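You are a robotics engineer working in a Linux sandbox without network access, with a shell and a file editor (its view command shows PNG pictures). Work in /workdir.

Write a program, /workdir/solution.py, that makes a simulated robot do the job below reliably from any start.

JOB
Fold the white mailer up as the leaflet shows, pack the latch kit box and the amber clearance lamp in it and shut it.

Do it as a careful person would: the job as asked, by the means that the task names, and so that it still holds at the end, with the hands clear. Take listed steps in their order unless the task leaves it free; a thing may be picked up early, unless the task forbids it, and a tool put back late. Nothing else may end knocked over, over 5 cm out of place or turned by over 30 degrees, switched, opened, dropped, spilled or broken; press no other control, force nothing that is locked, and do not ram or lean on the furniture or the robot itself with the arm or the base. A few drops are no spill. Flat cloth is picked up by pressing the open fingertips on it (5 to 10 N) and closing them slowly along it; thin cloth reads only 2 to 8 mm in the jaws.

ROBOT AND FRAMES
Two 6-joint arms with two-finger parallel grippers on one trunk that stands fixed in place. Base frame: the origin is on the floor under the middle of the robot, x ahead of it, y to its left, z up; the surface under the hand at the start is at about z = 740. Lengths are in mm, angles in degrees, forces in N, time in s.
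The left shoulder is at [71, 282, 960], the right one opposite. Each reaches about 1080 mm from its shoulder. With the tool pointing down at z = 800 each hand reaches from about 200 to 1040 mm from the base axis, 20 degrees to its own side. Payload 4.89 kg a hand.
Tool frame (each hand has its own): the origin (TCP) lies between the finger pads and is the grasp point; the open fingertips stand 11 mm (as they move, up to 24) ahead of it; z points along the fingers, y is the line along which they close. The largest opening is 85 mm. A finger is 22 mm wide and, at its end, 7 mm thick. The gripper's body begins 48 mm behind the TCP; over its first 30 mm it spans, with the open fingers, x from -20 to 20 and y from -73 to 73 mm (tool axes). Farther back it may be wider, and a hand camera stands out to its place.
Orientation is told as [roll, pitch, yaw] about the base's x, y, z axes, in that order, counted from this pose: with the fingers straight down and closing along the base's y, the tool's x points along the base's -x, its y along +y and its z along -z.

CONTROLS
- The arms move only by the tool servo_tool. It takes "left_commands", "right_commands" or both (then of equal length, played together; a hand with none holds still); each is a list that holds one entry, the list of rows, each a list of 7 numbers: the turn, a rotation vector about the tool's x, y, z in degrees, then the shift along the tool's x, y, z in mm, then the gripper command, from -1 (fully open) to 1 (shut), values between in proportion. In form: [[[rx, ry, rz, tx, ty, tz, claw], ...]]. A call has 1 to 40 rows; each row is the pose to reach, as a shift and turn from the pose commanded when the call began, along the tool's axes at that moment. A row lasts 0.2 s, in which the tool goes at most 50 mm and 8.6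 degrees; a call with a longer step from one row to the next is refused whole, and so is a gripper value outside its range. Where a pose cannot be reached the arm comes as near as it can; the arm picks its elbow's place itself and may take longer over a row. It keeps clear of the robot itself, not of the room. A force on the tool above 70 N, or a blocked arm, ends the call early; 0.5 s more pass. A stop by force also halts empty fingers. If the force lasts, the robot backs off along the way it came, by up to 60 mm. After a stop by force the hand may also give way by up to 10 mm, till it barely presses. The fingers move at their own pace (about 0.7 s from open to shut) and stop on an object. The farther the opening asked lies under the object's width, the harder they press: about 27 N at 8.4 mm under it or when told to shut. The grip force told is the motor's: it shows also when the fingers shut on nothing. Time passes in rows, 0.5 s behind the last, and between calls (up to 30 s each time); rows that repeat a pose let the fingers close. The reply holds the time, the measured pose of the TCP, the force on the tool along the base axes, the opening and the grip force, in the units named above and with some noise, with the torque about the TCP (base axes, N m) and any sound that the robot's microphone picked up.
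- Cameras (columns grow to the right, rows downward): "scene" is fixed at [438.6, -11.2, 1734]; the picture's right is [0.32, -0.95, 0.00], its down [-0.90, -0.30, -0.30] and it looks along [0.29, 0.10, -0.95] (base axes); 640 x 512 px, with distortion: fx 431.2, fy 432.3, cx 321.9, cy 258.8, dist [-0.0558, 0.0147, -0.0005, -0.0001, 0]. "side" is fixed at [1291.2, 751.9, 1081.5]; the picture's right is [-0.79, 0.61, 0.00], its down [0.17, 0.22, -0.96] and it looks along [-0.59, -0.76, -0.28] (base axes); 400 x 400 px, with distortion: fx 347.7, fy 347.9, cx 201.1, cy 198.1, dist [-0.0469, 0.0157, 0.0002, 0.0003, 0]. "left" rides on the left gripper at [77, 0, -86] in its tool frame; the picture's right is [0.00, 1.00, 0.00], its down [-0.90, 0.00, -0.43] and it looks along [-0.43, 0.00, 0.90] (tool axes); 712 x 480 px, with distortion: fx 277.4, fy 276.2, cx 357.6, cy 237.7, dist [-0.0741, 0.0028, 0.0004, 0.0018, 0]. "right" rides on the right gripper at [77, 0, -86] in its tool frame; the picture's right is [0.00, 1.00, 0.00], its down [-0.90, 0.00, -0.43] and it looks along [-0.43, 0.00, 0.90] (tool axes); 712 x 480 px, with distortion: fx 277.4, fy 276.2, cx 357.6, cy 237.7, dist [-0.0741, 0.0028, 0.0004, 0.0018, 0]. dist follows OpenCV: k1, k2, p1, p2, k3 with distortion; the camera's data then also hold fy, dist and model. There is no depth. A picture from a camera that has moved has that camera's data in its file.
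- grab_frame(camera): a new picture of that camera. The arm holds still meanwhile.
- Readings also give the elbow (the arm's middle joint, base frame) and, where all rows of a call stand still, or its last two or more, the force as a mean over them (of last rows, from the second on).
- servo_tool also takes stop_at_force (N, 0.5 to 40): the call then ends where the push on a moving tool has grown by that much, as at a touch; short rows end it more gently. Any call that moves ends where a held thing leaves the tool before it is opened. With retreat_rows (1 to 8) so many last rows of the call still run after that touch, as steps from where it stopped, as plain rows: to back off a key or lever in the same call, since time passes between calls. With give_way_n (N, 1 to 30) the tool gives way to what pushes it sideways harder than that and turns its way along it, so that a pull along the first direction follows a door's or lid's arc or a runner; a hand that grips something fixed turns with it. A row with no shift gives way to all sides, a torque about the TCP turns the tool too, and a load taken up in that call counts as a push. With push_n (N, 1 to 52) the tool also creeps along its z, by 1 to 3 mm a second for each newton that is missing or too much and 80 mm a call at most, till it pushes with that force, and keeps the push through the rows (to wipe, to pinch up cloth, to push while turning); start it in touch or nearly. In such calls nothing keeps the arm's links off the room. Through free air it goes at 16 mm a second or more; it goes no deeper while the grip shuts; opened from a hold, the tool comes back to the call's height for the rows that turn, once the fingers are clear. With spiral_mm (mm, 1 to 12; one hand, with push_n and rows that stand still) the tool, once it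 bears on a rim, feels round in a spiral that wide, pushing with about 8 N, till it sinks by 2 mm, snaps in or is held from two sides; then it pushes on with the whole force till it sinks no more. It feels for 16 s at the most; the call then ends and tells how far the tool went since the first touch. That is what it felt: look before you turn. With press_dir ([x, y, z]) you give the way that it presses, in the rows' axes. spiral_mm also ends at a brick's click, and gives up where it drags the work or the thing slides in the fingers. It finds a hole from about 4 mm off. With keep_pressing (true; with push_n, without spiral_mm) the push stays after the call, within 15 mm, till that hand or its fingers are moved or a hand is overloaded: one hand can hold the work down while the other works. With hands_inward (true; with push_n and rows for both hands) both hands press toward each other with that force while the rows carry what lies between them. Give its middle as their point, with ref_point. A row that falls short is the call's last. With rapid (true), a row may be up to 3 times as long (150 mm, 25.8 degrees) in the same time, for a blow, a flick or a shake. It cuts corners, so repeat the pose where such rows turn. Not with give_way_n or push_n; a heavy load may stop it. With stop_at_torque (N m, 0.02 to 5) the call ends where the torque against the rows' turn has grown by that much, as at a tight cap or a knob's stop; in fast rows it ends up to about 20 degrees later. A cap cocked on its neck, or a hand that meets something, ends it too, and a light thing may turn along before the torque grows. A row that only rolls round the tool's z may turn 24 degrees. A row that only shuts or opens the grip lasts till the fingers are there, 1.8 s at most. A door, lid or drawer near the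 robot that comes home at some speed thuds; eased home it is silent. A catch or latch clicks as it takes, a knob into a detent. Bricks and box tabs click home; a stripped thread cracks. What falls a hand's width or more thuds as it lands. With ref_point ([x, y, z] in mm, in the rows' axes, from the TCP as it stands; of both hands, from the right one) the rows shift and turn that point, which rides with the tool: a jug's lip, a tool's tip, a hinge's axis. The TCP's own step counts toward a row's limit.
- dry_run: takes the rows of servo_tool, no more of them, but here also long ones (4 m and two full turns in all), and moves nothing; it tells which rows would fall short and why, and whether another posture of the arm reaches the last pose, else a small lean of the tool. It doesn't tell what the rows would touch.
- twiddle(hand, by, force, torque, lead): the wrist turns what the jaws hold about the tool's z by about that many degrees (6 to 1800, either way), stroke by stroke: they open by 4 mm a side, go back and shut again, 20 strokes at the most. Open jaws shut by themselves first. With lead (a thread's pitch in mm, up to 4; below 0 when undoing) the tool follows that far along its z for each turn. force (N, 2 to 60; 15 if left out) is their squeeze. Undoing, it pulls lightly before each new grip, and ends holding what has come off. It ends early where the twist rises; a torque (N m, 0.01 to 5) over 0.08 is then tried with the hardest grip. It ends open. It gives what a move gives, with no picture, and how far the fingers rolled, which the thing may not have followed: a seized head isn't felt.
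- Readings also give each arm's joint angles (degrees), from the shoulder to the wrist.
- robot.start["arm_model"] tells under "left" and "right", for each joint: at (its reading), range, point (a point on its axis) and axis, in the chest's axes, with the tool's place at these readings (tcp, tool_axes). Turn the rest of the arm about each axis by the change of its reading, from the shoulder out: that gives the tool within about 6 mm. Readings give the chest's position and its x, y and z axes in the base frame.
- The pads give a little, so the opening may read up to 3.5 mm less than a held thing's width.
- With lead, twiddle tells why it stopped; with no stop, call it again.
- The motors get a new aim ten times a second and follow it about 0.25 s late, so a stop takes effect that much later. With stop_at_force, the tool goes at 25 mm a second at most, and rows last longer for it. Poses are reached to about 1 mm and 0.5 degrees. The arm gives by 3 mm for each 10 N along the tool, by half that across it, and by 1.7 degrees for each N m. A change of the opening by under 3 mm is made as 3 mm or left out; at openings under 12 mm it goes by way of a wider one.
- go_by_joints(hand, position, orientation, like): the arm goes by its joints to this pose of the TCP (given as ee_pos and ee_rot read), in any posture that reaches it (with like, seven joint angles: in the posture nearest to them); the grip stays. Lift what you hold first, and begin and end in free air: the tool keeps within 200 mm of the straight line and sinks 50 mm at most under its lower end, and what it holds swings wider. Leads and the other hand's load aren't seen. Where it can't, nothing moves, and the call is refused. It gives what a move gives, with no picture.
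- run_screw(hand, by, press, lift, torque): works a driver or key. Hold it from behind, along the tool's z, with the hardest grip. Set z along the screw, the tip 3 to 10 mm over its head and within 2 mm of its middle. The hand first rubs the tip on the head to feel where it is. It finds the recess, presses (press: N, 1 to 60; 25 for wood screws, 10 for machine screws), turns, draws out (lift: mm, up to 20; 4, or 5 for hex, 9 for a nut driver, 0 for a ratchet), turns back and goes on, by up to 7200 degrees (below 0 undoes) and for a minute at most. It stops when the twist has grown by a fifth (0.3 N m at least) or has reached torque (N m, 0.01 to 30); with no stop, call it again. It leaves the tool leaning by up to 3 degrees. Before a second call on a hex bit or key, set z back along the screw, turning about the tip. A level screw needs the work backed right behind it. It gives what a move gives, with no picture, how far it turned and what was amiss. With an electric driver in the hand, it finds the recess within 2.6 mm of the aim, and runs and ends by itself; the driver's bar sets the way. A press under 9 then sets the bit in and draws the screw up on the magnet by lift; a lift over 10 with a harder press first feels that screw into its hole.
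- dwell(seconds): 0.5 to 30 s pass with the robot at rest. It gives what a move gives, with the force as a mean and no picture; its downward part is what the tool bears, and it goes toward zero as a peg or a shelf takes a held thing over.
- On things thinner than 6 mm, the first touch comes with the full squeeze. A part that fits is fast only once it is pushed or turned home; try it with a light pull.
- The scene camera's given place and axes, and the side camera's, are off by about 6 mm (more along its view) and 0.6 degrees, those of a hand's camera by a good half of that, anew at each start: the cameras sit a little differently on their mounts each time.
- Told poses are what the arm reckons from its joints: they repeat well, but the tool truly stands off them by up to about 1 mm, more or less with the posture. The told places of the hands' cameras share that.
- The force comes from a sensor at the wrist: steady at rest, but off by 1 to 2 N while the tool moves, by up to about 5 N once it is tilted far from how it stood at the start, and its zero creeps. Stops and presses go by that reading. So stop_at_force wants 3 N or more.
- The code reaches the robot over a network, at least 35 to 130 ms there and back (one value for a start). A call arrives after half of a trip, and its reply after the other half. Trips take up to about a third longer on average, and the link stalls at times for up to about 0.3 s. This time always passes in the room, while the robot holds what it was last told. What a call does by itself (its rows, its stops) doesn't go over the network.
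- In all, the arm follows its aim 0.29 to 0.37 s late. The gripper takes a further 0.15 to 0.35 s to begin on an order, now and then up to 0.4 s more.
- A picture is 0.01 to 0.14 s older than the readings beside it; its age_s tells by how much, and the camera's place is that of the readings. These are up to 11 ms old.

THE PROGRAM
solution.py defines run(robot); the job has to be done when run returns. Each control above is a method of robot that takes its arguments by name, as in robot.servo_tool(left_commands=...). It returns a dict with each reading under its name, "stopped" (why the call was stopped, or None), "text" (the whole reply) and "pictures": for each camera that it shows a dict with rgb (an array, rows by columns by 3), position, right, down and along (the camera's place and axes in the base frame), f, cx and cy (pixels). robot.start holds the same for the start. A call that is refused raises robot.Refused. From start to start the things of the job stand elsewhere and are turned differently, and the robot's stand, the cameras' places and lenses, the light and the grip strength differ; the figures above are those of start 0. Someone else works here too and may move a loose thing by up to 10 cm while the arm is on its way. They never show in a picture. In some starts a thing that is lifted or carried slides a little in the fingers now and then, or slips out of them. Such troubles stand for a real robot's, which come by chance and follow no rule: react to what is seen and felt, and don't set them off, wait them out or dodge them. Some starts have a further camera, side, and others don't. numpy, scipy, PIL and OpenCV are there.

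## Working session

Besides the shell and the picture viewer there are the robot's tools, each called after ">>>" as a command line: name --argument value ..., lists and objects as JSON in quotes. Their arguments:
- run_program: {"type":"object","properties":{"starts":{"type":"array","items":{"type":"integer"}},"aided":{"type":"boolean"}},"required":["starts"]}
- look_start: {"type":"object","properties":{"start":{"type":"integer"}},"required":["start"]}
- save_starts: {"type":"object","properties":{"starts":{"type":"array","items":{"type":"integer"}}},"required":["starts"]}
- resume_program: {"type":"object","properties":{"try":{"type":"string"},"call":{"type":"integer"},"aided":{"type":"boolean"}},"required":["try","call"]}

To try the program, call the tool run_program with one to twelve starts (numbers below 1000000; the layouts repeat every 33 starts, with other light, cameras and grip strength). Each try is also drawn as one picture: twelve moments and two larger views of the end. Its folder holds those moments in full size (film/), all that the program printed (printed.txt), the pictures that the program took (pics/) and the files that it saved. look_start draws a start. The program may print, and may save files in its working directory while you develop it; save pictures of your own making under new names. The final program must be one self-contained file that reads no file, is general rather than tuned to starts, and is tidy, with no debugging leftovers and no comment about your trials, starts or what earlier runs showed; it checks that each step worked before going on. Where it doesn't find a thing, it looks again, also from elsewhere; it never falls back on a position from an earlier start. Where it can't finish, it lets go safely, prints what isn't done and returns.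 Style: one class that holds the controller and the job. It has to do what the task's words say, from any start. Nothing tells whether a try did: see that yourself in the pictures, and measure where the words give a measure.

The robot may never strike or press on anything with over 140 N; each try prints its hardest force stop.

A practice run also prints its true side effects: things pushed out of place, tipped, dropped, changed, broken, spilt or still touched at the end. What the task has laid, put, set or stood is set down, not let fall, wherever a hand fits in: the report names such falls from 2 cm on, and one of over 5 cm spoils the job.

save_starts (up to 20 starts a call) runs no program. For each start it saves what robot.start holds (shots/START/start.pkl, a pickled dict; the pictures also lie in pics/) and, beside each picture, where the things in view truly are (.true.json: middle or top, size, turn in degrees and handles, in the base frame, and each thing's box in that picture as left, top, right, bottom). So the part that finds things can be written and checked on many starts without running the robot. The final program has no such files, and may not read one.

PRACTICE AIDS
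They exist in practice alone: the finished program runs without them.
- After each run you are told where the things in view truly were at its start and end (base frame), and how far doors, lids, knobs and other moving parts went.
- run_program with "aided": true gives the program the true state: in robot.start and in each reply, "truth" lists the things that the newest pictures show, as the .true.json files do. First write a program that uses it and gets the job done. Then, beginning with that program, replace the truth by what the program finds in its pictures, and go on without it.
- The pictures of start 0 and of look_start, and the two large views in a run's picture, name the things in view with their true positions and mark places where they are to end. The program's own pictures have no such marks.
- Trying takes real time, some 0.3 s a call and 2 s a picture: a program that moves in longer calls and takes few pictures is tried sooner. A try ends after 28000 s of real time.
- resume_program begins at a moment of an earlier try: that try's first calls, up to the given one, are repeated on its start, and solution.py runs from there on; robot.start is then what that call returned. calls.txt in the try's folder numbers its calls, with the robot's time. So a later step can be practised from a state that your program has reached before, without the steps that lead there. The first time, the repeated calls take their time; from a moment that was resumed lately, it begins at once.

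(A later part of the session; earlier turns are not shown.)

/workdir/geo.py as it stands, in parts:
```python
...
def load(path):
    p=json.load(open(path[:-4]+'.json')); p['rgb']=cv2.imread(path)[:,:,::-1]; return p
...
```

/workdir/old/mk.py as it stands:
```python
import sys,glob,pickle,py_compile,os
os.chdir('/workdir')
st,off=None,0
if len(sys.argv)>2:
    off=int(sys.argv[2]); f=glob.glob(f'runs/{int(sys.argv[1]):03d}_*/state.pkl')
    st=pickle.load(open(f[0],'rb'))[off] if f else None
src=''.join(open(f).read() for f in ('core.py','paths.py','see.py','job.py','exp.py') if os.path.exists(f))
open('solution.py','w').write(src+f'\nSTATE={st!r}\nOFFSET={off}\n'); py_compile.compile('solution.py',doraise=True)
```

```bash
cd /workdir && sed -n 830,1233p main.py
```

```text
        self.withdraw(side, (path[10][0] + (vec(25, 0, 10) if end > 0 else vec(10, 0, 70)),))
        return self.check(f'{HAND[side]} {END[end]} ear', 87, 72, 100)

    def square_wall(self, end):
        """Folding the ears leaves a wall leaning out; the left hand stands it up again."""
        self.hold(1, 'astride')
        self._now('nudge', END[end])
        axes = rot(X, -15 * end) @ aim(lean(55 if end > 0 else 18), -Y)
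        path = [against(*hinged(vec(68, 54 * end, HALF_CARD), end * Y, angle, 42), axes) for angle in span(62, 96, 8)]
        tip = path[0][0]
        way = [(vec(200, tip[1], 100), axes), (vec(160, tip[1], 50),)] if end > 0 else [(tip + 60 * Z, axes)]
        self.work(-1, *way, *path, hold=3)
        self.withdraw(-1, *path[::-1], *way[::-1])
        return self.check(f'{END[end]} wall', 89, 82, 95)

    def break_side(self, side):
        name = f'{HAND[side]} inner wall'
        self.hold(-side, 'astride' if side < 0 else 'inside')
        self._now('side 1', 'rin lin')
        self.break_crease(side, (225 * side, 0), X * side, 65, -Y, (self.folds[name], 58), 9)
        self.withdraw(side, (self.pose(side)[0] * (side, 1, 1) + 45 * X,))
        return self.check(name, 23, 15, 55)

    def raise_side(self, side):
        """Stands the outer wall up from under the bent inner wall, and tips the inner wall over the ears."""
        def tilted(tilt):
            return rot(X, 5) @ aim(lean(tilt), -Y)

        self.hold(-side, 'astride' if side < 0 else 'ridge')
        crease, tip = FOOT + 69.8 * X, vec(206, -20, 7.5)
        for _ in range(3):
            self.work(side, (tip + vec(44, 0, 45), tilted(50)))
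            self.work(side, (tip + 39 * X,), step=12, hold=1)
            self.work(side, (tip,), step=5, stop_at_force=12)
            self._log('under', 1)
            if not self.last['stopped']:
                break
            caught = self.pose(side)[0] * (side, 1, 1) - crease
            self.overbend(side, [(crease + rot(-Y, angle) @ caught,) for angle in span(0, 48, 6)], 5)
        else:
            raise RuntimeError('the finger does not get under the side wall')
        path = [against(*hinged(hinged(FOOT, X, angle, 69.8)[0], X, angle + 36, 42 + angle / 10), tilted(50))
                for angle in span(0, 64, 8)]
        self.overbend(side, path, 7)
        path = [against(*hinged(FOOT, X, angle, 54), tilted(np.interp(angle, (60, 90), (56, 45))))
                for angle in span(21, 91, 7)]
        self.work(side, *path, step=12, hold=2)
        self._log('outer', 1)
        path = []
        for angle in span(0, 65, 9):
            root = hinged(FOOT + 63 * Z, X, 90 + angle, 6.9)[0]
            point, normal = hinged(root, X, 112 + angle, np.interp(angle, (0, 60), (4, 9)))
            path.append(against(point - 2 * normal, normal, tilted(np.interp(angle, (0, 60), (30, 0)))))
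        self.work(side, *path, hold=2)
        self._log('top', 1)
        self.withdraw(side, *path[::-1], (vec(170, -20, 70),))
        self.folds.update({f'{HAND[side]} wall top': 28, f'{HAND[side]} inner wall': 25})
        return self.check(f'{HAND[side]} outer wall', 50, 38, 75)

    @staticmethod
    def astride(inner, outer, height, drop=0.):
        """The fingertips at these x, on either side of the right wall, with the outer one lower by `drop`."""
        axes = rot(X, 5) @ aim(lean(np.degrees(np.arctan2(drop, outer - inner))), -Y)
        return vec((inner + outer) / 2, -20, height - drop / 2), axes, np.hypot(outer - inner, drop)

    def double_side(self, side):
        """Takes a curled side wall between the fingers, stands it up, turns its inner wall down and pinches both."""
        tip, axes, gap = self.astride(50, 97, 66, 10)
        turns = [rot(Y, 90 - angle) for angle in span(self.folds[f'{HAND[side]} outer wall'] - 8, 90, 6)]
        path = [(FOOT + turn @ (tip - FOOT), turn @ axes, gap) for turn in turns]
        tip, axes, _ = path[0]
        self.work(side, (tip - 90 * axes[:, 2], axes, gap))
        self._log('before', 1)
        self.work(side, path[0], step=8, hold=1)
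        self._log('caught', 1)
        self.work(side, *path, step=8, hold=1)
        self._log('up', 1)
        self.work(side, *[self.astride(*way) for way in ((50, 97, 46), (60, 96, 36), (66, 96, 12))], step=3, hold=2)
        self._log('down', 1)
        for _ in range(3):
            if self.opening(side) > self.gap[side] + 8:
                break
            self.work(side, self.astride(81, 95.5, 13), step=1)
            self.work(side, self.astride(90, 90, 14), hold=4)
            self._log('shut', 1)
            if self.opening(side) < 12:
                self.work(side, self.astride(90, 90, 12), self.astride(78, 102, 12), hold=2)
                self.withdraw(side, self.astride(78, 102, 100))
                return
            self.work(side, self.astride(70, 96, 12), step=2, hold=2)
        self.grip(side, min(85, self.opening(side) + 14))
        self.withdraw(side, (vec(100, -20, 140),))

    def lock_side(self, side):
        """Rolls a side wall over the ears and presses its two tabs into the floor's slots, where they click."""
        name, locked = f'{HAND[side]} outer wall', {f'{HAND[side]} {name}': angle for name, angle in LOCKED.items()}
        sprung = {f'{HAND[side]} wall top': 50, f'{HAND[side]} inner wall': 44}
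        self.hold(-side, 'astride' if side < 0 else 'ridge')
        if self.folds[name] < 80:
            self.clicks = 0
        self.double_side(side)
        self.folds.update(locked)
        if not self.check(name, 89.6, 80, 92, sprung):
            return False
        self.work(side, self.astride(87, 87, 110), self.astride(87, 87, 80))
        self.work(side, self.astride(87, 87, 70), step=5)
        self.press(side, 26, first=2.)
        if self.clicks < 2:
            self.press(side, 10, limit=5.)
        self._log('home', 1)
        self.withdraw(side, self.astride(87, 87, 100))
        if not self.check(name, 89.6, 80, 92, sprung) or self.clicks < 2:
            return False
        self.folds.update(locked)
        self.locked |= set(locked)
        return self.locate()

    # ---------------------------------------------------------------- packing

    def grasp_axes(self, side, centre, along):
        """Tool axes for a grasp across a thing, pitched as for packing if that is in reach, else further."""
        home = unit((self.local(vec(60, -420 * side, 0)) - centre) * (1, 1, 0))
        along = along * np.sign(along @ home)
        aside = np.cross(Z, along) * np.sign(np.cross(Z, along) @ home)
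        for pitch, roll in ((20, 0), (32, 0), (45, 0), (30, 10), (45, 12), (55, 20)):
            axes = aim(cos(roll) * (cos(pitch) * Z + sin(pitch) * along) + sin(roll) * aside, along)
            if self.reaches(side, (centre + 80 * Z, axes, 85), (centre + 7 * Z - 12 * home, axes, 70)):
                return axes, (pitch, roll) == (20, 0)
        raise RuntimeError('a thing lies out of reach')

    def pick(self, thing, seen):
        """Takes a thing off the bench and tells whether it is held as packing wants it."""
        side, width = THINGS[thing]['side'], THINGS[thing]['width']
        for _ in range(4):
            centre = seen[0]
            axes, handy = self.grasp_axes(side, *seen)
            self.move(side, (centre + 80 * Z, axes, 85), hold=2)
            seen = self.spot(self.look(HAND[side]), thing, centre, 170, 1.) or self.find(thing)
            self._seen(thing, seen)
            if np.linalg.norm(seen[0] - centre) < 15 and np.linalg.norm(self.pose(side)[0][:2] - centre[:2]) < 5:
                break
        else:
            raise RuntimeError(f'the {thing} is not seen well enough')
        axes, handy = self.grasp_axes(side, *seen)
        tip = seen[0] + Z * (3 + sag(axes, width))
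        self.move(side, (tip + 24 * Z, axes, width + 22))
        self.feel_to(side, tip)
        self.grip(side, width - 12)
        self._log('grip')
        if abs(self.opening(side) - width) > 7:
            raise RuntimeError(f'the {thing} is not between the fingers')
        self.carrying = thing
        self.shift(side, 25 * Z, step=12)
        return handy

    def set_down(self, thing, tip, clearance):
        side = THINGS[thing]['side']
        self.feel_to(side, tip - 5 * Z, 5, slack=20)
        self._log('down')
        self.carrying = None
        self.grip(side, THINGS[thing]['width'] + clearance)

    def lay_down(self, thing, place):
        """Sets a thing on the bench, pointing at the arm that has it."""
        side = THINGS[thing]['side']
        tip, axes, _ = self.pose(side)
        home = self.local(vec(60, -420 * side, 0)) - place
        level = np.cross(axes[:, 1], Z) * np.sign(np.cross(axes[:, 1], Z) @ axes[:, 0])
        turn = np.degrees(np.arctan2(np.cross(level, home)[2], level @ home))
        self.move(side, (place + tip[2] * Z, rot(Z, turn) @ axes), step=25)
        self.set_down(thing, place + (tip[2] - 25) * Z, 22)
        self.shift(side, 90 * Z)

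    def look_in(self, thing):
        """The middle of a thing that lies on the mailer's floor, or None."""
        side = THINGS[thing]['side']
        for x in (THINGS[thing]['slot'], 65 * side):
            self.move(side, (vec(x, -22, 170), aim(Z, -Y), 85), hold=2)
            seen = self.spot(self.locate()[side > 0], thing, 0 * X, 120, 1., 2 * HALF_CARD)
            self._seen(thing, seen)
            if seen:
                break
        self.withdraw(side)
        return seen[0] if seen else None

    def fetch(self, thing):
        """Brings a thing low over the bench and sets it down in the mailer. A far one is first laid nearer."""
        side, slot, gate, aside = (THINGS[thing][key] for key in ('side', 'slot', 'gate', 'aside'))
        seen = self.find(thing)
        self.work(side, (vec(260, -20, 140),))
        if not self.pick(thing, seen):
            self.lay_down(thing, vec(*aside, 0))
            if not self.pick(thing, (vec(*aside, 0), self.pose(side)[1][:, 0] * (1, 1, 0))):
                raise RuntimeError(f'the {thing} is not held well')
        self.fetched.add(thing)
        x, y, z = self.pose(side)[0]
        self.move(side, (vec(side * max(side * x, side * gate[0]), y, z),), (vec(*gate, z), PACKING), step=25, hold=2)
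        if abs(self.slippage(self.locate()[side > 0], thing, self.pose(side, True)[0])) > 7:
            raise RuntimeError(f'the {thing} has shifted in the fingers')
        place = vec(slot, 3.5, 7 + 2 * HALF_CARD)
        self.move(side, (vec(*gate, 90),), (vec(gate[0], 0, 90),), (vec(slot, 0, 90),), (place + vec(0, -2, 72),),
                  step=25)
        self.feel_to(side, place + 20 * Z, 5)
        self.set_down(thing, place, 7)
        self.move(side, (place + vec(0, -4, 30),), (vec(slot, -20, 100),))

    def pack(self, thing):
        """Packs a thing, unless it lies in the mailer already, and moves it clear of the wings' and the flap's way."""
        side, berth = THINGS[thing]['side'], vec(THINGS[thing]['berth'], 4, 0)
        self.release()
        at = self.look_in(thing) if thing in self.fetched else None
        if at is None:
            self.fetch(thing)
            at = self.look_in(thing)
        if at is not None and (np.abs(at - berth) > (9, 7, 1)).any():
            self.hold(-side, 'ridge')
            top = at + Z * (18 + 2 * HALF_CARD + sag(PACKING))
            self.move(side, (at + vec(0, -15, 110), PACKING, 0), (top + 10 * Z,))
            self.press(side, 7, first=8.)
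            self._log('on top')
            self.shift(side, 1.08 * (berth - at), step=5, hold=2)
            self._log('dragged')
            self.shift(side, vec(0, -20, 90))
            self.withdraw(side)
            self.release()
            at = self.look_in(thing)
        return at is not None and (np.abs(at - berth) <= (9, 7, 1)).all()

    # ---------------------------------------------------------------- shutting

    @staticmethod
    def wing_pose(angle):
        point = vec(82, 57.5, 114) + 44 * (cos(angle) * X - sin(angle) * Y)
        axes = rot(X, np.interp(angle, (30, 150), (0, 24))) @ aim(lean(20), -Y)
        return against(point, sin(angle) * X + cos(angle) * Y, axes)

    def fold_wing(self, side):
        self.hold(-side, 'ridge')
        self._now('wing', 'lr'[side > 0] + 'wing')
        path = [self.wing_pose(angle) for angle in span(-15, 163, 10)]
        tip, axes = path[0]
        self.work(side, (vec(200, tip[1] + 10, 120), axes), (tip + 10 * Y,))
        self.overbend(side, path, 10)
        self.withdraw(side)
        return self.check(f'{HAND[side]} wing', 95, 87, 105)

    @staticmethod
    def flap_crease(lid):
        """The middle of the tuck flap's crease, with the lid turned forward from upright by `lid`."""
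        return hinged(vec(0, 54, 64.4), Y, 90 + lid, 104.5)[0]

    @property
    def lid_lean(self):
        """How far the lid would be turned forward on an upright back wall, with the flap's crease where it is."""
        return self.folds['lid'] + 1.6 * (self.folds['back wall'] - 90)

    def check_flap(self, expected, least):
        """The tuck flap stands too high to be seen from the waiting pose, so the left hand looks at it from above."""
        self.work(-1, (vec(170, -10, 240), *READY[1:]), ALOFT, hold=3)
        bent = self.check('tuck flap', expected, least, 85)
        self._note('lean', self.lid_lean, self.folds['tuck flap'], self.T.get('lid', {}).get('now', 0) + 1.6 * (self.T.get('back wall', {}).get('now', 90) - 90))
        self.withdraw(-1)
        return bent

    def twist_flap(self):
        """A push would only tip the lid, so the left hand pinches the tuck flap and twists it about its crease."""
        self.hold(1, 'ridge')
        self._now('flap', 'flap lid')
        path = []
        for angle in span(self.folds['tuck flap'], 88, 8):
            lid = self.lid_lean - (angle - self.folds['tuck flap']) / 8
            out = hinged(0, Y, 90 + lid + angle, 1.)[0]
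            path.append((self.flap_crease(lid) + 35 * X + 26 * out, aim(out, X)))
        tip, axes = path[0]
        self.work(-1, (vec(170, -20, 255), axes), (tip - 60 * axes[:, 2], axes, 44))
        self.feel_to(-1, tip * (-1, 1, 1), 6)
        self.grip(-1, 0)
        self._log('pinched')
        self.overbend(-1, path, 5)
        self.grip(-1, 30)
        tip, axes = path[-5]
        self.work(-1, (tip - 50 * axes[:, 2],), (vec(170, -30, 220),))
        return self.check_flap(50, 38)

    def press_flap(self):
        """Bends the tuck flap further, with the flat of the fingertips on its edge, which leaves the lid upright."""
        self.hold(1, 'ridge')
        self._now('press', 'flap lid')
        lid, path = self.lid_lean, []
        for angle in span(35, 120, 8):
            radius, behind = (58.5, 3) if lid + angle < 90 else (44.5, -11)
            point = hinged(self.flap_crease(lid), Y, 90 + lid + angle, radius)[0]
            path.append((point + vec(15, behind, HALF_CARD), aim(Z, -Y)))
        tip, axes = path[0]
        self.work(-1, (vec(150, -20, 250), axes), (tip + 25 * Z,))
        self.overbend(-1, path, len(path))
        self.work(-1, (tip + 25 * Z,))
        return self.check_flap(69, 60)

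    def tuck_pose(self, lid, flap, radius, gap=None):
        """One fingertip on the tuck flap and, unless an opening is given, the other on the lid."""
        point, normal = hinged(self.flap_crease(lid), Y, 90 + lid + flap, radius)
        _, front, height = point + normal * HALF_CARD
        gap = gap or 54 - ((height - 64.4) * sin(lid) - HALF_CARD) / cos(lid) - front
        return vec(15, front + gap / 2, height), aim(Z, X), gap

    def reopen(self):
        """Lifts a half shut lid from under its flap and bends it back, so that it stands up again."""
        self._now('reopen', 'flap lid')
        axes, path = aim(lean(60, -90), X), []
        for lid in span(40, -42, 8):
            point, normal = hinged(vec(0, 54, 64.4), Y, 90 + lid, 85)
            path.append(against(point, -normal, axes))
        self.work(-1, (vec(60, -150, 110), axes, 0), (vec(0, -140, 55),), (vec(0, -72, 55),), (vec(0, -64, 100),),
                  step=20)
        self.overbend(-1, path, 6)
        self.work(-1, (vec(0, -60, 170),), (vec(150, -60, 200),))
        self.folds['lid'] = -5
        return self.check_flap(50, 38)

    def shut(self):
        """The fingers straddle the flap's crease: one bends the flap in past the front wall, one lowers the lid."""
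        self.release()
        self.hold(1, 'ridge')
        if self.folds['lid'] > 15 and not self.reopen() or self.folds['tuck flap'] < 60 and not self.press_flap():
            return False
        self._now('shut', 'flap lid')
        tip, axes, gap = self.tuck_pose(self.lid_lean, 48, 44, 60)
        self.work(-1, (vec(150, -20, 250), axes), (tip + 40 * Z, axes, gap))
        self.work(-1, *[self.tuck_pose(self.lid_lean, flap, 40, gap) for flap in span(48, 112, 10)], hold=2)
        self._log('down', 1)
        path = [self.tuck_pose(lid, 115, 26) for lid in span(0, 70, 4)]
        self.grip(-1, path[0][2])
        self._log('narrow', 1)
        (_, y, _), axes, gap = path[-1]
        self.work(-1, *path, (vec(15, y, 70),), (vec(15, y, 67),), step=4, hold=2)
        self._log('in', 1)
        y += gap / 2 - 48
        self.work(-1, (vec(15, y + 3, 67), axes, 84), hold=3)
        self.work(-1, (vec(15, y, 62),), step=2, hold=2)
        self._log('low', 1)
        self.work(-1, (vec(15, y, 90),), (vec(18, -38, 90), axes, 0), hold=2)
        self.work(-1, (vec(18, -38, 68),), step=4)
        self.press(-1, 15)
        self._log('pressed', 1)
        self.withdraw(-1, (vec(18, -38, 110),))
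        self.release()
        self.folds['tuck flap'] = 89
        return self.check('lid', 91, 85, 92, {'tuck flap': 43})

    # ---------------------------------------------------------------- the job

    def plan(self):
        """The steps in the leaflet's order; each tells whether it worked."""
        steps = [('choose a place', self.choose_place), ('lay the lamp aside', self.clear_lamp),
                 ('lay the blank ready', self.slide), ('check the cameras', self.calibrate),
                 ('raise the back wall', self.raise_back_wall), ('bend the front wall', self.break_front_wall),
                 ('raise the front wall', self.raise_front_wall)]
        steps += [(f'fold the {HAND[side]} {END[end]} ear', self.fold_ear, side, end)
                  for side in (1, -1) for end in (1, -1)]
        steps += [(f'square the {END[end]} wall', self.square_wall, end) for end in END]
        for side, hand in HAND.items():
            steps += [(f'bend the {hand} wall', self.break_side, side),
                      (f'raise the {hand} wall', self.raise_side, side),
                      (f'lock the {hand} wall', self.lock_side, side)]
        steps += [(f'pack the {thing}', self.pack, thing) for thing in THINGS]
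        steps += [(f'fold the {HAND[side]} wing', self.fold_wing, side) for side in (1, -1)]
        return steps + [('bend the tuck flap', self.twist_flap), ('fold the tuck flap', self.press_flap),
                        ('shut the lid', self.shut)]

    def safely(self, step, *arguments):
        """What a step returns, or False if it runs into trouble."""
        try:
            return step(*arguments)
        except Exception as trouble:
            print('Trouble:', trouble)
            self._trouble()
            self.troubled = True
            return False

    def attempt(self, step, *arguments):
        """Tries a step. After any trouble the hands first let go and the mailer is found anew."""
        if self.troubled:
            self.leave()
            self.troubled = False
            if self.calibrated and self.safely(self.restore) is False:
                return False
        return self.safely(step, *arguments)

    def run(self):
        steps = self.plan()
        for number, (what, *step) in enumerate(steps):
            self._step(what)
            if not any(self.attempt(*step) for _ in range(5)):
                print('Not done:', ', '.join(what for what, *_ in steps[number:]))
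                break
        else:
            print('The mailer is folded, packed and shut.')
        self._step('END')
        self.leave()


def run(robot):
    MailerJob(robot).run()
```

```bash
cd /workdir && ls runs/069_start1127 && grep -n "pack the amber" -A60 runs/069_start1127/dev.txt | cut -c1-260 | head -120
```

```text
calls.txt
dev.txt
film
film.png
log.pkl
pics
printed.txt
solution.py
state.pkl
130:== pack the amber clearance lamp #453 t=796
131-   seen amber clearance lamp (array([ 176.6, -214. ]), np.float64(145.0)) true (array([ 176.9, -215. ,    9.1]), np.float64(145.0), 0)
132-   grip r [ 176.  -213.8    7.3] F[-0.5  0.3  0.4] g23.9 
133-Trouble: the amber clearance lamp is not between the fingers
134-   at pick:980 < fetch:1020 < pack:1042 < safely:1203
135-   trouble r [ 176.  -213.8    7.3] F[-0.5  0.3  0.4] g23.9 
136-  FAILED pack ('amber clearance lamp',)
137-   fit [664.8  -0. ] -105.1 moved [-0.1  0.4 -0.1] n 228/0 sd 0.36 
138-   seen amber clearance lamp (array([ 267.5, -251.9]), np.float64(146.0)) true (array([ 267.3, -252.8,    9.1]), np.float64(146.1), 0)
139-   ** right hand out of reach, approached as far as the arm can: row 3 (row 3: the arm would meet the robot's body; short by 7.0 mm and 0.0 degrees)
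140-Trouble: a pose is out of reach
141-   at play:228 < move:246 < feel_to:263 < pick:976 < fetch:1020 < pack:1042 < safely:1203
142-   trouble r [ 266.8 -251.7   23.2] F[-0.5 -0.2  1.1] g58.4 
143-  FAILED pack ('amber clearance lamp',)
144-   ** right hand out of reach, approached as far as the arm can: row 1 (row 1: the arm would meet the robot's body; short by 38.0 mm and 0.0 degrees)
145-Trouble: a pose is out of reach
146-   at play:228 < move:246 < back_off:332 < safely:1203
147-   trouble r [ 267.9 -252.5   24.8] F[-0.5  0.3  0.9] g70.3 
148-   !! stopped in row 5 (right hand): the force on the tool passed its limit at 70 N (the readings are from after the stop); the commanded pose is now the measured one
149-Trouble: stopped in row 5 (right hand): the force on the tool passed its limit at 70 N (the readings are from after the stop); the commanded pose is now the measured one
150-   at play:239 < both:253 < restore:340 < safely:1203
151-   trouble l [-334.6 -244.2  226.3] F[ 0.5 -2.1  0.1] g0.0 r [ 347.5 -118.7    0.5] F[ 0.1 -0.7  1. ] g0.0 
152-  FAILED pack ('amber clearance lamp',)
153-   fit [664.9   0. ] -105.2 moved [0.  0.8 0.1] n 226/0 sd 0.37 
154-   seen amber clearance lamp (array([ 267.7, -252.1]), np.float64(145.8)) true (array([ 267.4, -252.8,    9.1]), np.float64(146.2), 0)
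155-   ** right hand out of reach, approached as far as the arm can: row 1 (row 1: the arm would meet the robot's body; short by 4.0 mm and 0.0 degrees)
156-Trouble: a pose is out of reach
157-   at play:228 < move:246 < grip:259 < pick:977 < fetch:1020 < pack:1042 < safely:1203
158-   trouble r [ 266.3 -250.5    3.3] F[-0.5 -0.   1.5] g35.9 
159-  FAILED pack ('amber clearance lamp',)
160-   ** right hand out of reach, approached as far as the arm can: row 1 (row 1: the arm would meet the robot's body; short by 38.0 mm and 0.0 degrees)
161-Trouble: a pose is out of reach
162-   at play:228 < move:246 < back_off:332 < safely:1203
163-   trouble r [ 266.9 -251.2    5.3] F[-0.6 -0.4  0.7] g47.7 
164-   !! stopped in row 4 (right hand): the force on the tool passed its limit at 70 N (the readings are from after the stop); the commanded pose is now the measured one
165-Trouble: stopped in row 4 (right hand): the force on the tool passed its limit at 70 N (the readings are from after the stop); the commanded pose is now the measured one
166-   at play:239 < both:253 < restore:340 < safely:1203
167-   trouble l [-366.  -280.2  238.9] F[ 1.3  1.  -1. ] g0.0 r [ 379.6 -128.4    5.5] F[0.2 1.  5.5] g33.6 
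168-  FAILED pack ('amber clearance lamp',)
169:Not done: pack the amber clearance lamp, fold the right wing, fold the left wing, bend the tuck flap, fold the tuck flap, shut the lid
170-== END #511 t=876
```

```bash
cd /workdir && cat runs/069_start1127/printed.txt | cut -c1-300 | tail -40; cat mk.py; tail -90 runs/069_start1127/calls.txt | cut -c1-200
```

```text
Trouble: the amber clearance lamp is not between the fingers
  FAILED pack ('amber clearance lamp',)
Trouble: a pose is out of reach
  FAILED pack ('amber clearance lamp',)
Trouble: a pose is out of reach
Trouble: stopped in row 5 (right hand): the force on the tool passed its limit at 70 N (the readings are from 
  FAILED pack ('amber clearance lamp',)
Trouble: a pose is out of reach
  FAILED pack ('amber clearance lamp',)
Trouble: a pose is out of reach
Trouble: stopped in row 4 (right hand): 
"""mk.py [run[/start] step-prefix] [to=step-prefix] [look] [tries=N] | final"""
import sys,glob,pickle,py_compile,os,re
os.chdir('/workdir')
src=open('main.py').read()
if 'final' in sys.argv:
    src=''.join(l for l in src.splitlines(True) if not l.lstrip().startswith('self._'))
    assert 'self._' not in src
else:
    ns={}; exec(src,ns)
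    class R: start=pickle.load(open('shots/0/start.pkl','rb'))
    names=[s[0] for s in ns['MailerJob'](R).plan()]
    full=lambda p:[n for n in names if n.startswith(p)][0]
    a=[x for x in sys.argv[1:] if '=' not in x and x not in('look','lenient','-v')]; kw=dict(x.split('=') for x in sys.argv[1:] if '=' in x)
    st,off,first=None,0,None
    if a:
        r,_,n=a[0].partition('/'); d=glob.glob(f'runs/{int(r):03d}_*{n and "start"+n}')[0]; S=pickle.load(open(d+'/state.pkl','rb'))
        first=full(a[1]); off,_,st=S[first] if first in S else S['END']
        print('resume',d[5:],off,first)
    src+=open('dev.py').read()+(open(kw['x']).read() if 'x' in kw else '')+f'\nSTATE={st!r}\nOFFSET={off}\nFIRST={first!r}\nLAST={full(kw["to"]) if "to" in kw else None!r}\nLOOK={"look" in sys.argv}\nLENIENT={"lenient" in sys.argv}\nVERBOSE={"-v" in sys.argv}\nTRIES={kw.get("tries",9)}\n'
open('solution.py','w').write(src); py_compile.compile('solution.py',doraise=True)
427 754.7 s servo_tool
428 756.2 s servo_tool
429 758.1 s servo_tool
430 760.5 s servo_tool
431 762.0 s servo_tool
432 763.2 s servo_tool
433 764.5 s servo_tool
434 764.6 s grab_frame
435 764.8 s grab_frame
436 764.9 s grab_frame
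437 767.0 s servo_tool
438 768.3 s servo_tool
439 770.6 s servo_tool
440 772.1 s servo_tool
441 773.5 s servo_tool
442 774.8 s servo_tool
443 776.1 s servo_tool
444 778.4 s servo_tool
445 780.5 s servo_tool
446 783.1 s servo_tool
447 784.5 s servo_tool
448 789.1 s servo_tool
449 791.2 s servo_tool
450 791.4 s grab_frame
451 791.5 s grab_frame
452 791.5 s grab_frame
453 796.0 s servo_tool
454 796.1 s grab_frame
455 797.4 s servo_tool
456 797.7 s dry_run
457 800.6 s servo_tool
458 800.6 s grab_frame
459 800.7 s dry_run
460 801.8 s servo_tool
461 803.5 s servo_tool
462 805.1 s servo_tool
463 806.8 s servo_tool
464 809.1 s servo_tool
465 811.2 s servo_tool
466 812.8 s servo_tool
467 815.7 s servo_tool
468 817.0 s servo_tool
469 817.0 s grab_frame
470 820.2 s servo_tool
471 820.3 s grab_frame
472 821.6 s servo_tool
473 821.7 s dry_run
474 824.6 s servo_tool
475 824.6 s grab_frame
476 824.7 s dry_run
477 826.4 s servo_tool
478 827.7 s servo_tool
479 829.3 s servo_tool
480 830.2 s servo_tool
481 832.3 s servo_tool
482 834.0 s servo_tool
483 836.8 s servo_tool
484 838.1 s servo_tool
485 838.2 s grab_frame
486 840.1 s servo_tool
487 842.7 s servo_tool
488 845.0 s servo_tool
489 847.2 s servo_tool
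490 848.7 s servo_tool
491 850.4 s servo_tool
492 851.6 s servo_tool
493 851.7 s grab_frame
494 854.7 s servo_tool
495 854.8 s grab_frame
496 856.1 s servo_tool
497 856.2 s dry_run
498 859.1 s servo_tool
499 859.1 s grab_frame
500 859.2 s dry_run
501 860.9 s servo_tool
502 862.6 s servo_tool
503 864.1 s servo_tool
504 865.7 s servo_tool
505 866.6 s servo_tool
506 868.7 s servo_tool
507 870.4 s servo_tool
508 873.2 s servo_tool
509 874.5 s servo_tool
510 874.6 s grab_frame
511 876.3 s servo_tool
512 878.0 s servo_tool
513 880.2 s servo_tool
514 882.3 s servo_tool
515 883.8 s servo_tool
516 885.9 s servo_tool
```

```bash
cd /workdir && cat dev.py | head -150; python3 - <<'E'
import pickle
L=pickle.load(open('runs/069_start1127/log.pkl','rb'))
print(type(L), len(L))
print(L[-1] if isinstance(L,list) else L.keys())
E
```

```text
import pickle, time, traceback
np.set_printoptions(precision=1, suppress=True, linewidth=200)
SHORT = lambda n: ''.join(w[0] for w in n.split()[:-1]).upper() + n.split()[-1]


class Dev(MailerJob):
    def __init__(self, robot):
        super().__init__(robot)
        self.states, self.T, self.log, self.npic = {}, {}, [], [0]
        if STATE: self.__dict__.update(pickle.loads(STATE))

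    def plan(self):
        steps = super().plan(); names = [s[0] for s in steps]
        a = names.index(FIRST) if FIRST else 0
        return steps[a:names.index(LAST) + 1 if LAST else None]

    def run(self):
        super().run()
        pickle.dump(self.log, open('log.pkl', 'wb'))

    def attempt(self, step, *a):
        self.tries = getattr(self, 'tries', 0) + 1
        if self.tries > TRIES: return False
        ok = super().attempt(step, *a)
        if not ok: print('  FAILED', step.__name__, a)
        return ok

    def leave(self):
        if LAST and self.ended: return
        super().leave()

    def _step(self, what):
        self.tries = 0; self.ended = what == 'END'
        n = self.robot._n - 1 + OFFSET
        keep = ('origin', 'yaw', 'wanted', 'sent', 'gap', 'folds', 'mounts', 'holding', 'carrying', 'goal', 'locked', 'calibrated', 'fetched', 'troubled', 'clicks')
        self.states[what] = self.states[n] = n, what, pickle.dumps({k: self.__dict__[k] for k in keep if k in self.__dict__})
        pickle.dump(self.states, open('state.pkl', 'wb')); pickle.dump(self.log, open('log.pkl', 'wb'))
        print(f'== {what} #{n} t={self.last.get("clock", 0):.0f}')

    def look(self, camera):
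        grab = self.robot.grab_frame
        r = grab(camera=camera)
        self.T.update({t['name'].replace('white mailer ', '').replace('lid wing', 'wing'): t for t in r.get('truth', [])})
        class R: grab_frame = staticmethod(lambda camera: r)
        robot, self.robot = self.robot, R
        try: view = super().look(camera)
        finally: self.robot = robot
        view['index'] = self.npic[0]; self.npic[0] += 1
        return view

    def true_frame(self):
        T = self.T
        A, B = ([(0, 0)], [T['white mailer']['centre'][:2]]) if 'white mailer' in T else ([], [])
        flat = lambda n: n in T and abs(T[n]['now']) < 2
        piv = {'front wall': (0, -53.9), 'back wall': (0, 53.9), 'left outer wall': (-93.4, 0), 'right outer wall': (93.4, 0)}
        for sd, k in (('left', -1), ('right', 1)):
            if flat(sd + ' outer wall'): piv[sd + ' wall top'] = (k * 156.3, 0); piv[sd + ' inner wall'] = (k * 163.2, 0)
            if flat('front wall'): piv[sd + ' front ear'] = (k * 89.8, -86.2)
            if flat('back wall'):
                piv[sd + ' back ear'] = (k * 89.8, 86.3); piv['lid'] = (0, 116.9)
        for n, p in piv.items():
            if n in T: A.append(p); B.append(T[n]['pivot'][:2])
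        if len(A) < 2: return None
        A, B = np.array(A) @ [1, 1j], np.array(B) @ [1, 1j]
        r = np.sum((B - B.mean()) * np.conj(A - A.mean())); r /= abs(r); c = B.mean() - r * A.mean()
        return vec(c.real, c.imag, np.degrees(np.angle(r)))

    def fit(self, views, *a, **k):
        entry = dict(kind='fit', total=self.npic, views=[(v['index'], v['camera']) for v in views], origin=self.origin.copy(), yaw=self.yaw, folds=dict(self.folds),
                     mounts={c: m.copy() for c, m in self.mounts.items()}, a=a, k=k, truth=self.true_frame(), angles={n: t['now'] for n, t in self.T.items() if 'now' in t})
        self.log.append(entry)
        return super().fit(views, *a, **k)

    def _fitted(self, folds, hits, misses, doubt, total):
        t = self.true_frame()
        err = '' if t is None else f'ERR {(self.origin - vec(*t[:2], 0))[:2] @ self.axes[:2, :2]} {(self.yaw - t[2] + 180) % 360 - 180:.1f}'
        if t is not None and not VERBOSE and np.linalg.norm(self.origin[:2] - t[:2]) < 1.5 and np.abs(total[:3]).max() < 2 and misses < 0.1 * hits: return
        print(f'   fit {self.origin[:2]} {self.yaw:.1f} moved {total[:3]} n {hits}/{misses} sd {doubt.max():.2f}', err)
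        if np.abs(total[-18:]).max() > 0.1: print('   mounts', *[np.round(m, 2).tolist() for m in self.mounts.values()], self.origin[2])

    def locate(self, *a, **k):
        self.T = {}
        return super().locate(*a, **k)

    def survey(self):
        self.T = {}
        return super().survey()

    def check(self, name, expected, *a, **k):
        ok = super().check(name, expected, *a, **k)
        if not ok and LENIENT:
            print('   CHECK WOULD FAIL', name); self.folds[name] = self.T.get(name, {}).get('now', expected); return True
        return ok

    def _scanned(self, name, angles, scores, lead):
        self.log.append(dict(kind='scan', name=name, scores=scores))
        print(f'   scan {name}: {angles[scores.argmax()]:.1f} lead {lead:.0f} true', self.T.get(name, {}).get('now'), self.angles())

    def angles(self):
        return ' '.join(f"{SHORT(n)}={t['now']:.0f}/{self.folds.get(n, 0):.0f}" for n, t in sorted(self.T.items()) if 'now' in t and (abs(t['now'] - self.folds.get(n, 0)) > 2.5))

    def _log(self, tag, look=0):
        extra = ''
        if look and LOOK:
            self.T = {}
            for cam in ('scene', 'side', 'left', 'right'):
                try: self.look(cam)
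                except self.robot.Refused: pass
            extra = self.angles()
        print('  ', tag, *[f"{HAND[s][0]} {self.pose(s, True)[0]} F{self.force(s)} g{self.opening(s):.1f}" for s in HAND if np.linalg.norm(self.pose(s)[0] - mirror(s, READY[0])[0]) > 20], extra)

    def _note(self, *a):
        if not VERBOSE and a[0] in ('search', 'blob'): return
        print('  ', *[round(float(x), 1) if isinstance(x, (float, np.floating)) else x for x in a])

    def _seen(self, thing, seen):
        t = self.T.get(thing)
        print('   seen', thing, seen and (seen[0][:2], round(np.degrees(np.arctan2(seen[1][1], seen[1][0])) % 180, 1)),
              'true', t and (self.local(vec(*t['centre'])), round((t['yaw'] - self.yaw) % 180, 1), t.get('tilt')))

    def _reply(self):
        stop = self.last['stopped']
        if stop and 'as was asked' not in stop: print('   !!', stop)
        for l in self.last['text'].split('\n'):
            if 'heard' in l or 'reach' in l: print('   **', l)

    def _trouble(self):
        print('   at', ' < '.join(f'{f.name}:{f.lineno}' for f in traceback.extract_tb(__import__('sys').exc_info()[2])[::-1]))
        self._log('trouble', 1)

    def _now(self, *a, **k): pass


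def run(robot):
    global CAMS
    CAMS = list(robot.start['pictures']) if not OFFSET else ['side']
    import sys, io
    real = sys.stdout; sys.stdout = open('dev.txt', 'w', buffering=1)
    try: Dev(robot).run()
    finally:
        sys.stdout = real
        L = open('dev.txt').read().splitlines()
        print('\n'.join(l[:110] for l in L if l.startswith(('Trouble', '  FAILED', 'Not done', 'The mailer')))[:500])
<class 'list'> 83
{'kind': 'fit', 'total': [139], 'views': [(138, 'scene')], 'origin': array([6.64222467e+02, 1.84602915e-01, 7.39851059e+02]), 'yaw': np.float64(-105.15682890332361), 'folds': {'floor': 0.0, 'front wall': np.float64(88.53512579735805), 'back wall': np.float64(87.66574095643415), 'lid': np.float64(-5.783640537011995), 'tuck flap': np.float64(0.7397684468199444), 'left front ear': 89.5, 'left back ear': 89.5, 'left outer wall': 89.6, 'left wall top': 92.7, 'left inner wall': 86.7, 'left wing': np.float64(1.6565170928960327), 'right front ear': 89.5, 'right back ear': 89.5, 'right outer wall': 89.6, 'right wall top': 92.7, 'right inner wall': 86.7, 'right wing': np.float64(0.7356235973414602)}, 'mounts': {'left': array([ 1.99434432, -0.18438054, -5.28110917,  0.06789441, -0.06066359,
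        0.20545021]), 'right': array([ 1.57236950e+00, -7.18515504e-01, -1.39104295e-03, -5.67333078e-01,
        8.58034576e-02,  2.30547337e-01]), 'scene': array([-5.23210712e-01,  1.87101400e+00,  7.76171486e+00, -1.52743215e-01,
       -4.89205876e-03, -5.10052266e-02])}, 'a': (), 'k': {}, 'truth': array([ 6.66032846e+02,  1.23171679e-01, -1.04931417e+02]), 'angles': {'right front ear': 89.5, 'right outer wall': 89.6, 'right wall top': 93.8, 'right inner wall': 85.6, 'right back ear': 89.5, 'right wing': 0.9}}
```

```bash
cd /workdir && cat kin.py; cat fake.py; cat mont.py
```

```text
import numpy as np, pickle
from scipy.spatial.transform import Rotation as Rot
from base import rot, unit, frame, R0
S=pickle.load(open('/workdir/shots/0/start.pkl','rb'))
def rod(a,t):
    K=np.array([[0,-a[2],a[1]],[a[2],0,-a[0]],[-a[1],a[0],0]]); return np.eye(3)+np.sin(t)*K+(1-np.cos(t))*K@K
class Arm:
    def __init__(s,h):
        m=S['arm_model'][h]; k=[0,1,3,4,5,6]; c=np.array(S['chest position'])
        s.q0=np.array(m['at'])[k]; s.rng=np.array(m['range'])[k]; s.pt=np.array(m['point'])[k]+c; s.ax=np.array([unit(m['axis'][i]) for i in k])
        s.tcp=np.array(m['tcp'])+c; s.R=np.array(m['tool_axes']).T
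    def fk(s,q):
        R=np.eye(3); t=np.zeros(3); P=[];A=[]
        for i in range(6):
            P.append(R@s.pt[i]+t); A.append(R@s.ax[i])
            Ri=rod(s.ax[i],np.radians(q[i]-s.q0[i])); t=R@(s.pt[i]-Ri@s.pt[i])+t; R=R@Ri
        return R@s.tcp+t,R@s.R,np.array(P),np.array(A)
    def ik(s,p,R,q=None):
        q=s.q0.copy() if q is None else np.array(q,float)
        for it in range(60):
            p1,R1,P,A=s.fk(q)
            e=np.r_[(p-p1)/200,Rot.from_matrix(R@R1.T).as_rotvec()]
            if np.linalg.norm(e)<1e-3: break
            J=np.vstack([np.cross(A,p1-P).T/200,A.T])
            d=J.T@np.linalg.solve(J@J.T+1e-3*np.eye(6),e); d*=min(1,0.3/np.abs(d).max())
            q=np.clip(q+np.degrees(d),s.rng[:,0],s.rng[:,1])
        return q,np.linalg.norm(e)*200
ARM={h:Arm(h) for h in ('left','right')}
if __name__=='__main__':
    np.set_printoptions(precision=1,suppress=True)
    print(ARM['left'].fk([17.7,81.5,1.2,62.3,91.7,-2.3])[0], ARM['right'].fk([17.7, 65.4, 14.2, 89.6, 112.4, 64.9])[0])
    for h in ARM:
      for tilt in (-30,0,20,40):
        out=[]
        for y in (-200,-100,0,100,200,300):
            best=0
            for x in range(500,1150,10):
                d=unit([x-60,y-(420 if h=='left' else -420),0]); z=d*np.sin(np.radians(tilt))+[0,0,-np.cos(np.radians(tilt))]
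                R=frame(z,np.cross([0,0,1],d)); q,e=ARM[h].ik(np.array([x,y,742])-z*24,R)
                if e<1 and q[2]>12: best=x
            out.append(best)
        print(h,tilt,out)
"""Dry check: python3 fake.py layout [x y yaw] [from=prefix] [to=prefix] [-p panels] [-v]"""
import sys,pickle, model as M, numpy as np
from scipy.spatial import cKDTree
from kin import ARM
from geo import start,truth
exec(open('/workdir/main.py').read())
np.set_printoptions(precision=0,suppress=True,linewidth=200)
LEAF=pickle.load(open('/workdir/leaf.pkl','rb'))
class FR:
    Refused=ValueError
    def dwell(s,seconds): s.job.n+=seconds*5; return s.job.last
class Fake(MailerJob):
    def __init__(s,i,goal,panels=False,verbose=False,quiet=False):
        r=FR(); r.start=dict(start(i)); r.job=s; r.servo_tool=s.servo; r.dry_run=s.dry; MailerJob.__init__(s,r)
        T=truth(i); s.G=vec(*goal[:2],740),goal[2]; s.panels,s.verbose,s.quiet=panels,verbose,quiet
        s.true=vec(*T['white mailer']['centre'][:2],740),T['white mailer']['yaw']
        s.things={k:[vec(*T[k]['centre'][:2],740),T[k]['yaw']] for k in THINGS}
        s.q={h:np.array(r.start[HAND[h]+'_joint angles'])[[0,1,3,4,5,6]] if len(r.start[HAND[h]+'_joint angles'])==7 else None for h in HAND}
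        s.cur={h:(*s.wanted[h],85.) for h in HAND}; s.ign=set(); s.tag=None; s.n=0; s.all={}; s.reset()
        a,b=LEAF[i]; u=unit(b-a); d=vec(u[1],-u[0]); s.leaf=cKDTree([vec(*(a+(b-a)*p+d*151*q),740+256*q) for p in np.linspace(0,1,50) for q in np.linspace(0,1,36)])
    def reset(s): s.w={}; s.Q={h:[] for h in HAND}; s.call=0
    def flush(s):
        if s.tag and not s.quiet and (s.w or s.verbose):
            print(s.tag+':',' '.join(f'{k}:{d:.0f}@{i}' for k,(d,i) in s.w.items()))
            for h,Q in s.Q.items():
                if Q and s.verbose: Q=np.array(Q); print('     ',h,Q.min(0).round(),Q.max(0).round())
        for k,(d,i) in s.w.items():
            if d<s.all.get(k,(999,))[0]: s.all[k]=(round(d),s.tag)
        s.reset()
    def _step(s,what): s.flush(); s.tag=s.what=what; s.ign=set()
    def _now(s,tag,ign=''): s.flush(); s.tag=s.what+'/'+tag; s.ign=set(ign.split())
    def _log(s,tag,*a):
        if tag=='dragged': s.true=s.G
        if tag=='on top': s.things[KIT][0]=s.origin+s.axes@vec(-42,4,0)
    T={}
    def _note(s,*a): pass
    _seen=_reply=_note
    def _trouble(s): import traceback; traceback.print_exc()
    def look(s,camera): return {}
    def measured(s,h): return s.cur[h][:2] if hasattr(s,'cur') else MailerJob.measured(s,h)
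    def opening(s,h): return getattr(s,'width',0) or (s.cur[h][2] if hasattr(s,'cur') else 85)
    def press(s,h,n,way=-Z,**k): s.shift(h,way*(1 if way[2] else 5.5)); s.n+=20; s.clicks+=2; return True
    def feel_to(s,h,tip,*a,**k): s.move(h,(tip+(5*Z if k else 0),),step=5)
    def survey(s): s.stand(CLEAR); s.origin,s.yaw=s.true
    def choose_place(s): s.stand(CLEAR); s.stand(LOOKOUTS); s.survey(); s.goal=s.G; return True
    def fit(s,*a,**k): return True
    search=fit
    def locate(s,*a,**k): return [{}]*3
    def check(s,name,expected,*a,**k):
        s.folds[name]=expected
        if 'peek' in sys.argv:
            for h in HAND:
                if not s.holding or h!=s.holding[0]: s.work(h,PEEK); s.withdraw(h)
        return True
    def spot(s,view,thing,*a,**k):
        if s.carrying: return s.pose(THINGS[thing]['side'])[0]*(1,1,0),Y
        p,y=s.things[thing]; return s.local(p)*(1,1,0),vec(cos(y-s.yaw),sin(y-s.yaw),0)
    def slippage(s,*a): return 0
    def pick(s,thing,seen):
        s.width=THINGS[thing]['width']; s.skip=thing; r=MailerJob.pick(s,thing,seen); s.width=0
        if not r and not s.quiet: print('   unhandy',thing,s.pose(THINGS[thing]['side'])[1][:,2]*100)
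        return r
    def set_down(s,thing,*a):
        MailerJob.set_down(s,thing,*a); tip,axes,_=s.pose(THINGS[thing]['side']); d=s.axes@np.cross(axes[:,1],Z)
        s.things[thing]=[s.origin+s.axes@(tip*(1,1,0)),np.degrees(np.arctan2(d[1],d[0]))]
    def low_(s,k,d,lim):
        if d<lim and d<s.w.get(k,(999,))[0]: s.w[k]=(d,f'{s.call}.{s.row_}')
    def target(s,h,r): p0,R0=s.sent[h]; return p0+R0@r[3:6],R0@Rotation.from_rotvec(r[:3],degrees=True).as_matrix(),(1-r[6])*42.5
    def dry(s,**k):
        bad=False
        for h in HAND:
            q=s.q[h]
            for r in k.get(HAND[h]+'_commands',[[]])[0]:
                q,e=ARM[HAND[h]].ik(*s.target(h,r)[:2],q); bad|=e>1 or q[2]<12 or abs(q[5])>175
        return {'text':'would fall short' if bad else ''}
    def servo(s,**k):
        s.call+=1; rows={h:k[HAND[h]+'_commands'][0] for h in HAND if HAND[h]+'_commands' in k}
        N=len(list(rows.values())[0]); s.n+=N+3; now=s.cur
        for i in range(N):
            s.row_=i
            for h in rows:
                r=rows[h][i]; prev=rows[h][i-1] if i else [0]*7
                st=np.linalg.norm(np.subtract(r[3:6],prev[3:6])); s.low_('STEP',50-st,0)
                now[h]=s.target(h,r); n=HAND[h][0]
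                s.q[h],e=ARM[HAND[h]].ik(*now[h][:2],s.q[h]); q=s.q[h]; s.Q[h].append(q); s.low_(n+'.REACH',-e,-1)
                s.low_(n+'.elbow',q[2],25); s.low_(n+'.j6',175-abs(q[5]),10); s.low_(n+'.j5',min(abs(q[4]),180-abs(q[4])),20)
            if i and all(rows[h][i]==rows[h][i-1] for h in rows): continue
            G={}; C={h:M.caps(HAND[h],s.q[h]) for h in HAND}
            for h in HAND:
                p,R,g=now[h]; n=HAND[h][0]; G[h]=np.vstack(list(M.grip(g).values()))[::6]@R.T+p+R[:,2]*ahead(g)
                if h not in rows: continue
                if s.panels:
                    for (a,b),d in M.clear(s.local(p+R[:,2]*ahead(g)),s.axes.T@R,g,s.folds,6).items():
                        if b not in s.ign and not (a=='pad' and b in('table','base')): s.low_(f'{n}.{a}-{b}',d,6)
                s.low_(n+'.armlow',min(min(a[2],b[2])-r-740 for a,b,r in C[h][1:4]),40)
                s.low_(n+'.LEAF',min(s.leaf.query(G[h][::8])[0].min(),*[s.leaf.query(np.linspace(a,b,8))[0].min()-r for a,b,r in C[h][1:]]),45)
                for t,(c,y) in s.things.items():
                    if t!=getattr(s,'skip',0) and np.linalg.norm(c-s.G[0])>60:
                        Q=(G[h]-c)@rot(Z,y); s.low_(n+'.'+t[:5],np.linalg.norm(np.maximum(np.abs(Q)-(45,THINGS[t]['width']/2,18),0),axis=1).min(),15)
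            s.low_('GRIPPERS',cKDTree(G[-1]).query(G[1],distance_upper_bound=30)[0].min(),25)
            s.low_('ARMS',min(M.segd(a,b,c,d)-r-r2 for a,b,r in C[-1] for c,d,r2 in C[1]),35)
        return {**s.last,'stopped':None,'text':''}
    def go(s,first=None,last=None):
        steps=s.plan(); names=[x[0] for x in steps]; f=lambda p:[n.startswith(p) for n in names].index(True)
        for what,step,*a in steps[:f(last)+1 if last else None]:
            s._step(what); s.skip=0; assert step(*a),what
        s._step('end'); s.leave(); s.flush(); return s
if __name__=='__main__':
    a=[x for x in sys.argv[1:] if '=' not in x and x not in('-p','-v','-q','peek')]; kw=dict(x.split('=') for x in sys.argv[1:] if '=' in x)
    s=Fake(int(a[0]),[float(x) for x in a[1:4]],'-p' in sys.argv,'-v' in sys.argv,'-q' in sys.argv).go(None,kw.get('to'))
    print(a,'seconds',round(s.n*.2),s.all if s.quiet else '')
import sys,cv2,numpy as np,glob
# mont.py run out cols scale pattern-or-names
r,_,n=sys.argv[1].partition('/'); run=glob.glob(f'/workdir/runs/{int(r):03d}_*{n and "start"+n}')[0]; cols=int(sys.argv[2]); sc=float(sys.argv[3])
fs=sorted(glob.glob(run+'/pics/*.png')); fs=[f for f in fs if '/000_' not in f]
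sel=sys.argv[4] if len(sys.argv)>4 else ':'
if sel=='film': fs=sorted(glob.glob(run+'/film/*.png'))
elif ':' in sel: fs=eval(f'fs[{sel}]')
else: fs=[fs[int(k)] for k in sel.split(',')]
ims=[]
for f in fs:
    im=cv2.imread(f)
    if 'side' in f: im=cv2.resize(im[110:330,40:366],(712,480),interpolation=cv2.INTER_CUBIC)
    if 'scene' in f and len(sys.argv)>5:
        x,y=map(int,sys.argv[5].split(',')); im=cv2.resize(im[y-100:y+100,x-148:x+148],(712,480),interpolation=cv2.INTER_CUBIC)
    c=np.zeros((480,712,3),'u1'); im=im[:480,:712]; c[:im.shape[0],:im.shape[1]]=im
    c=cv2.resize(c,None,fx=sc,fy=sc,interpolation=cv2.INTER_AREA); cv2.putText(c,f.split('/')[-1][:-4],(5,18),0,.6,(0,0,255),2); ims.append(c)
while len(ims)%cols: ims.append(ims[0]*0)
cv2.imwrite('/workdir/v/a.png',np.vstack([np.hstack(ims[i:i+cols]) for i in range(0,len(ims),cols)]))
```

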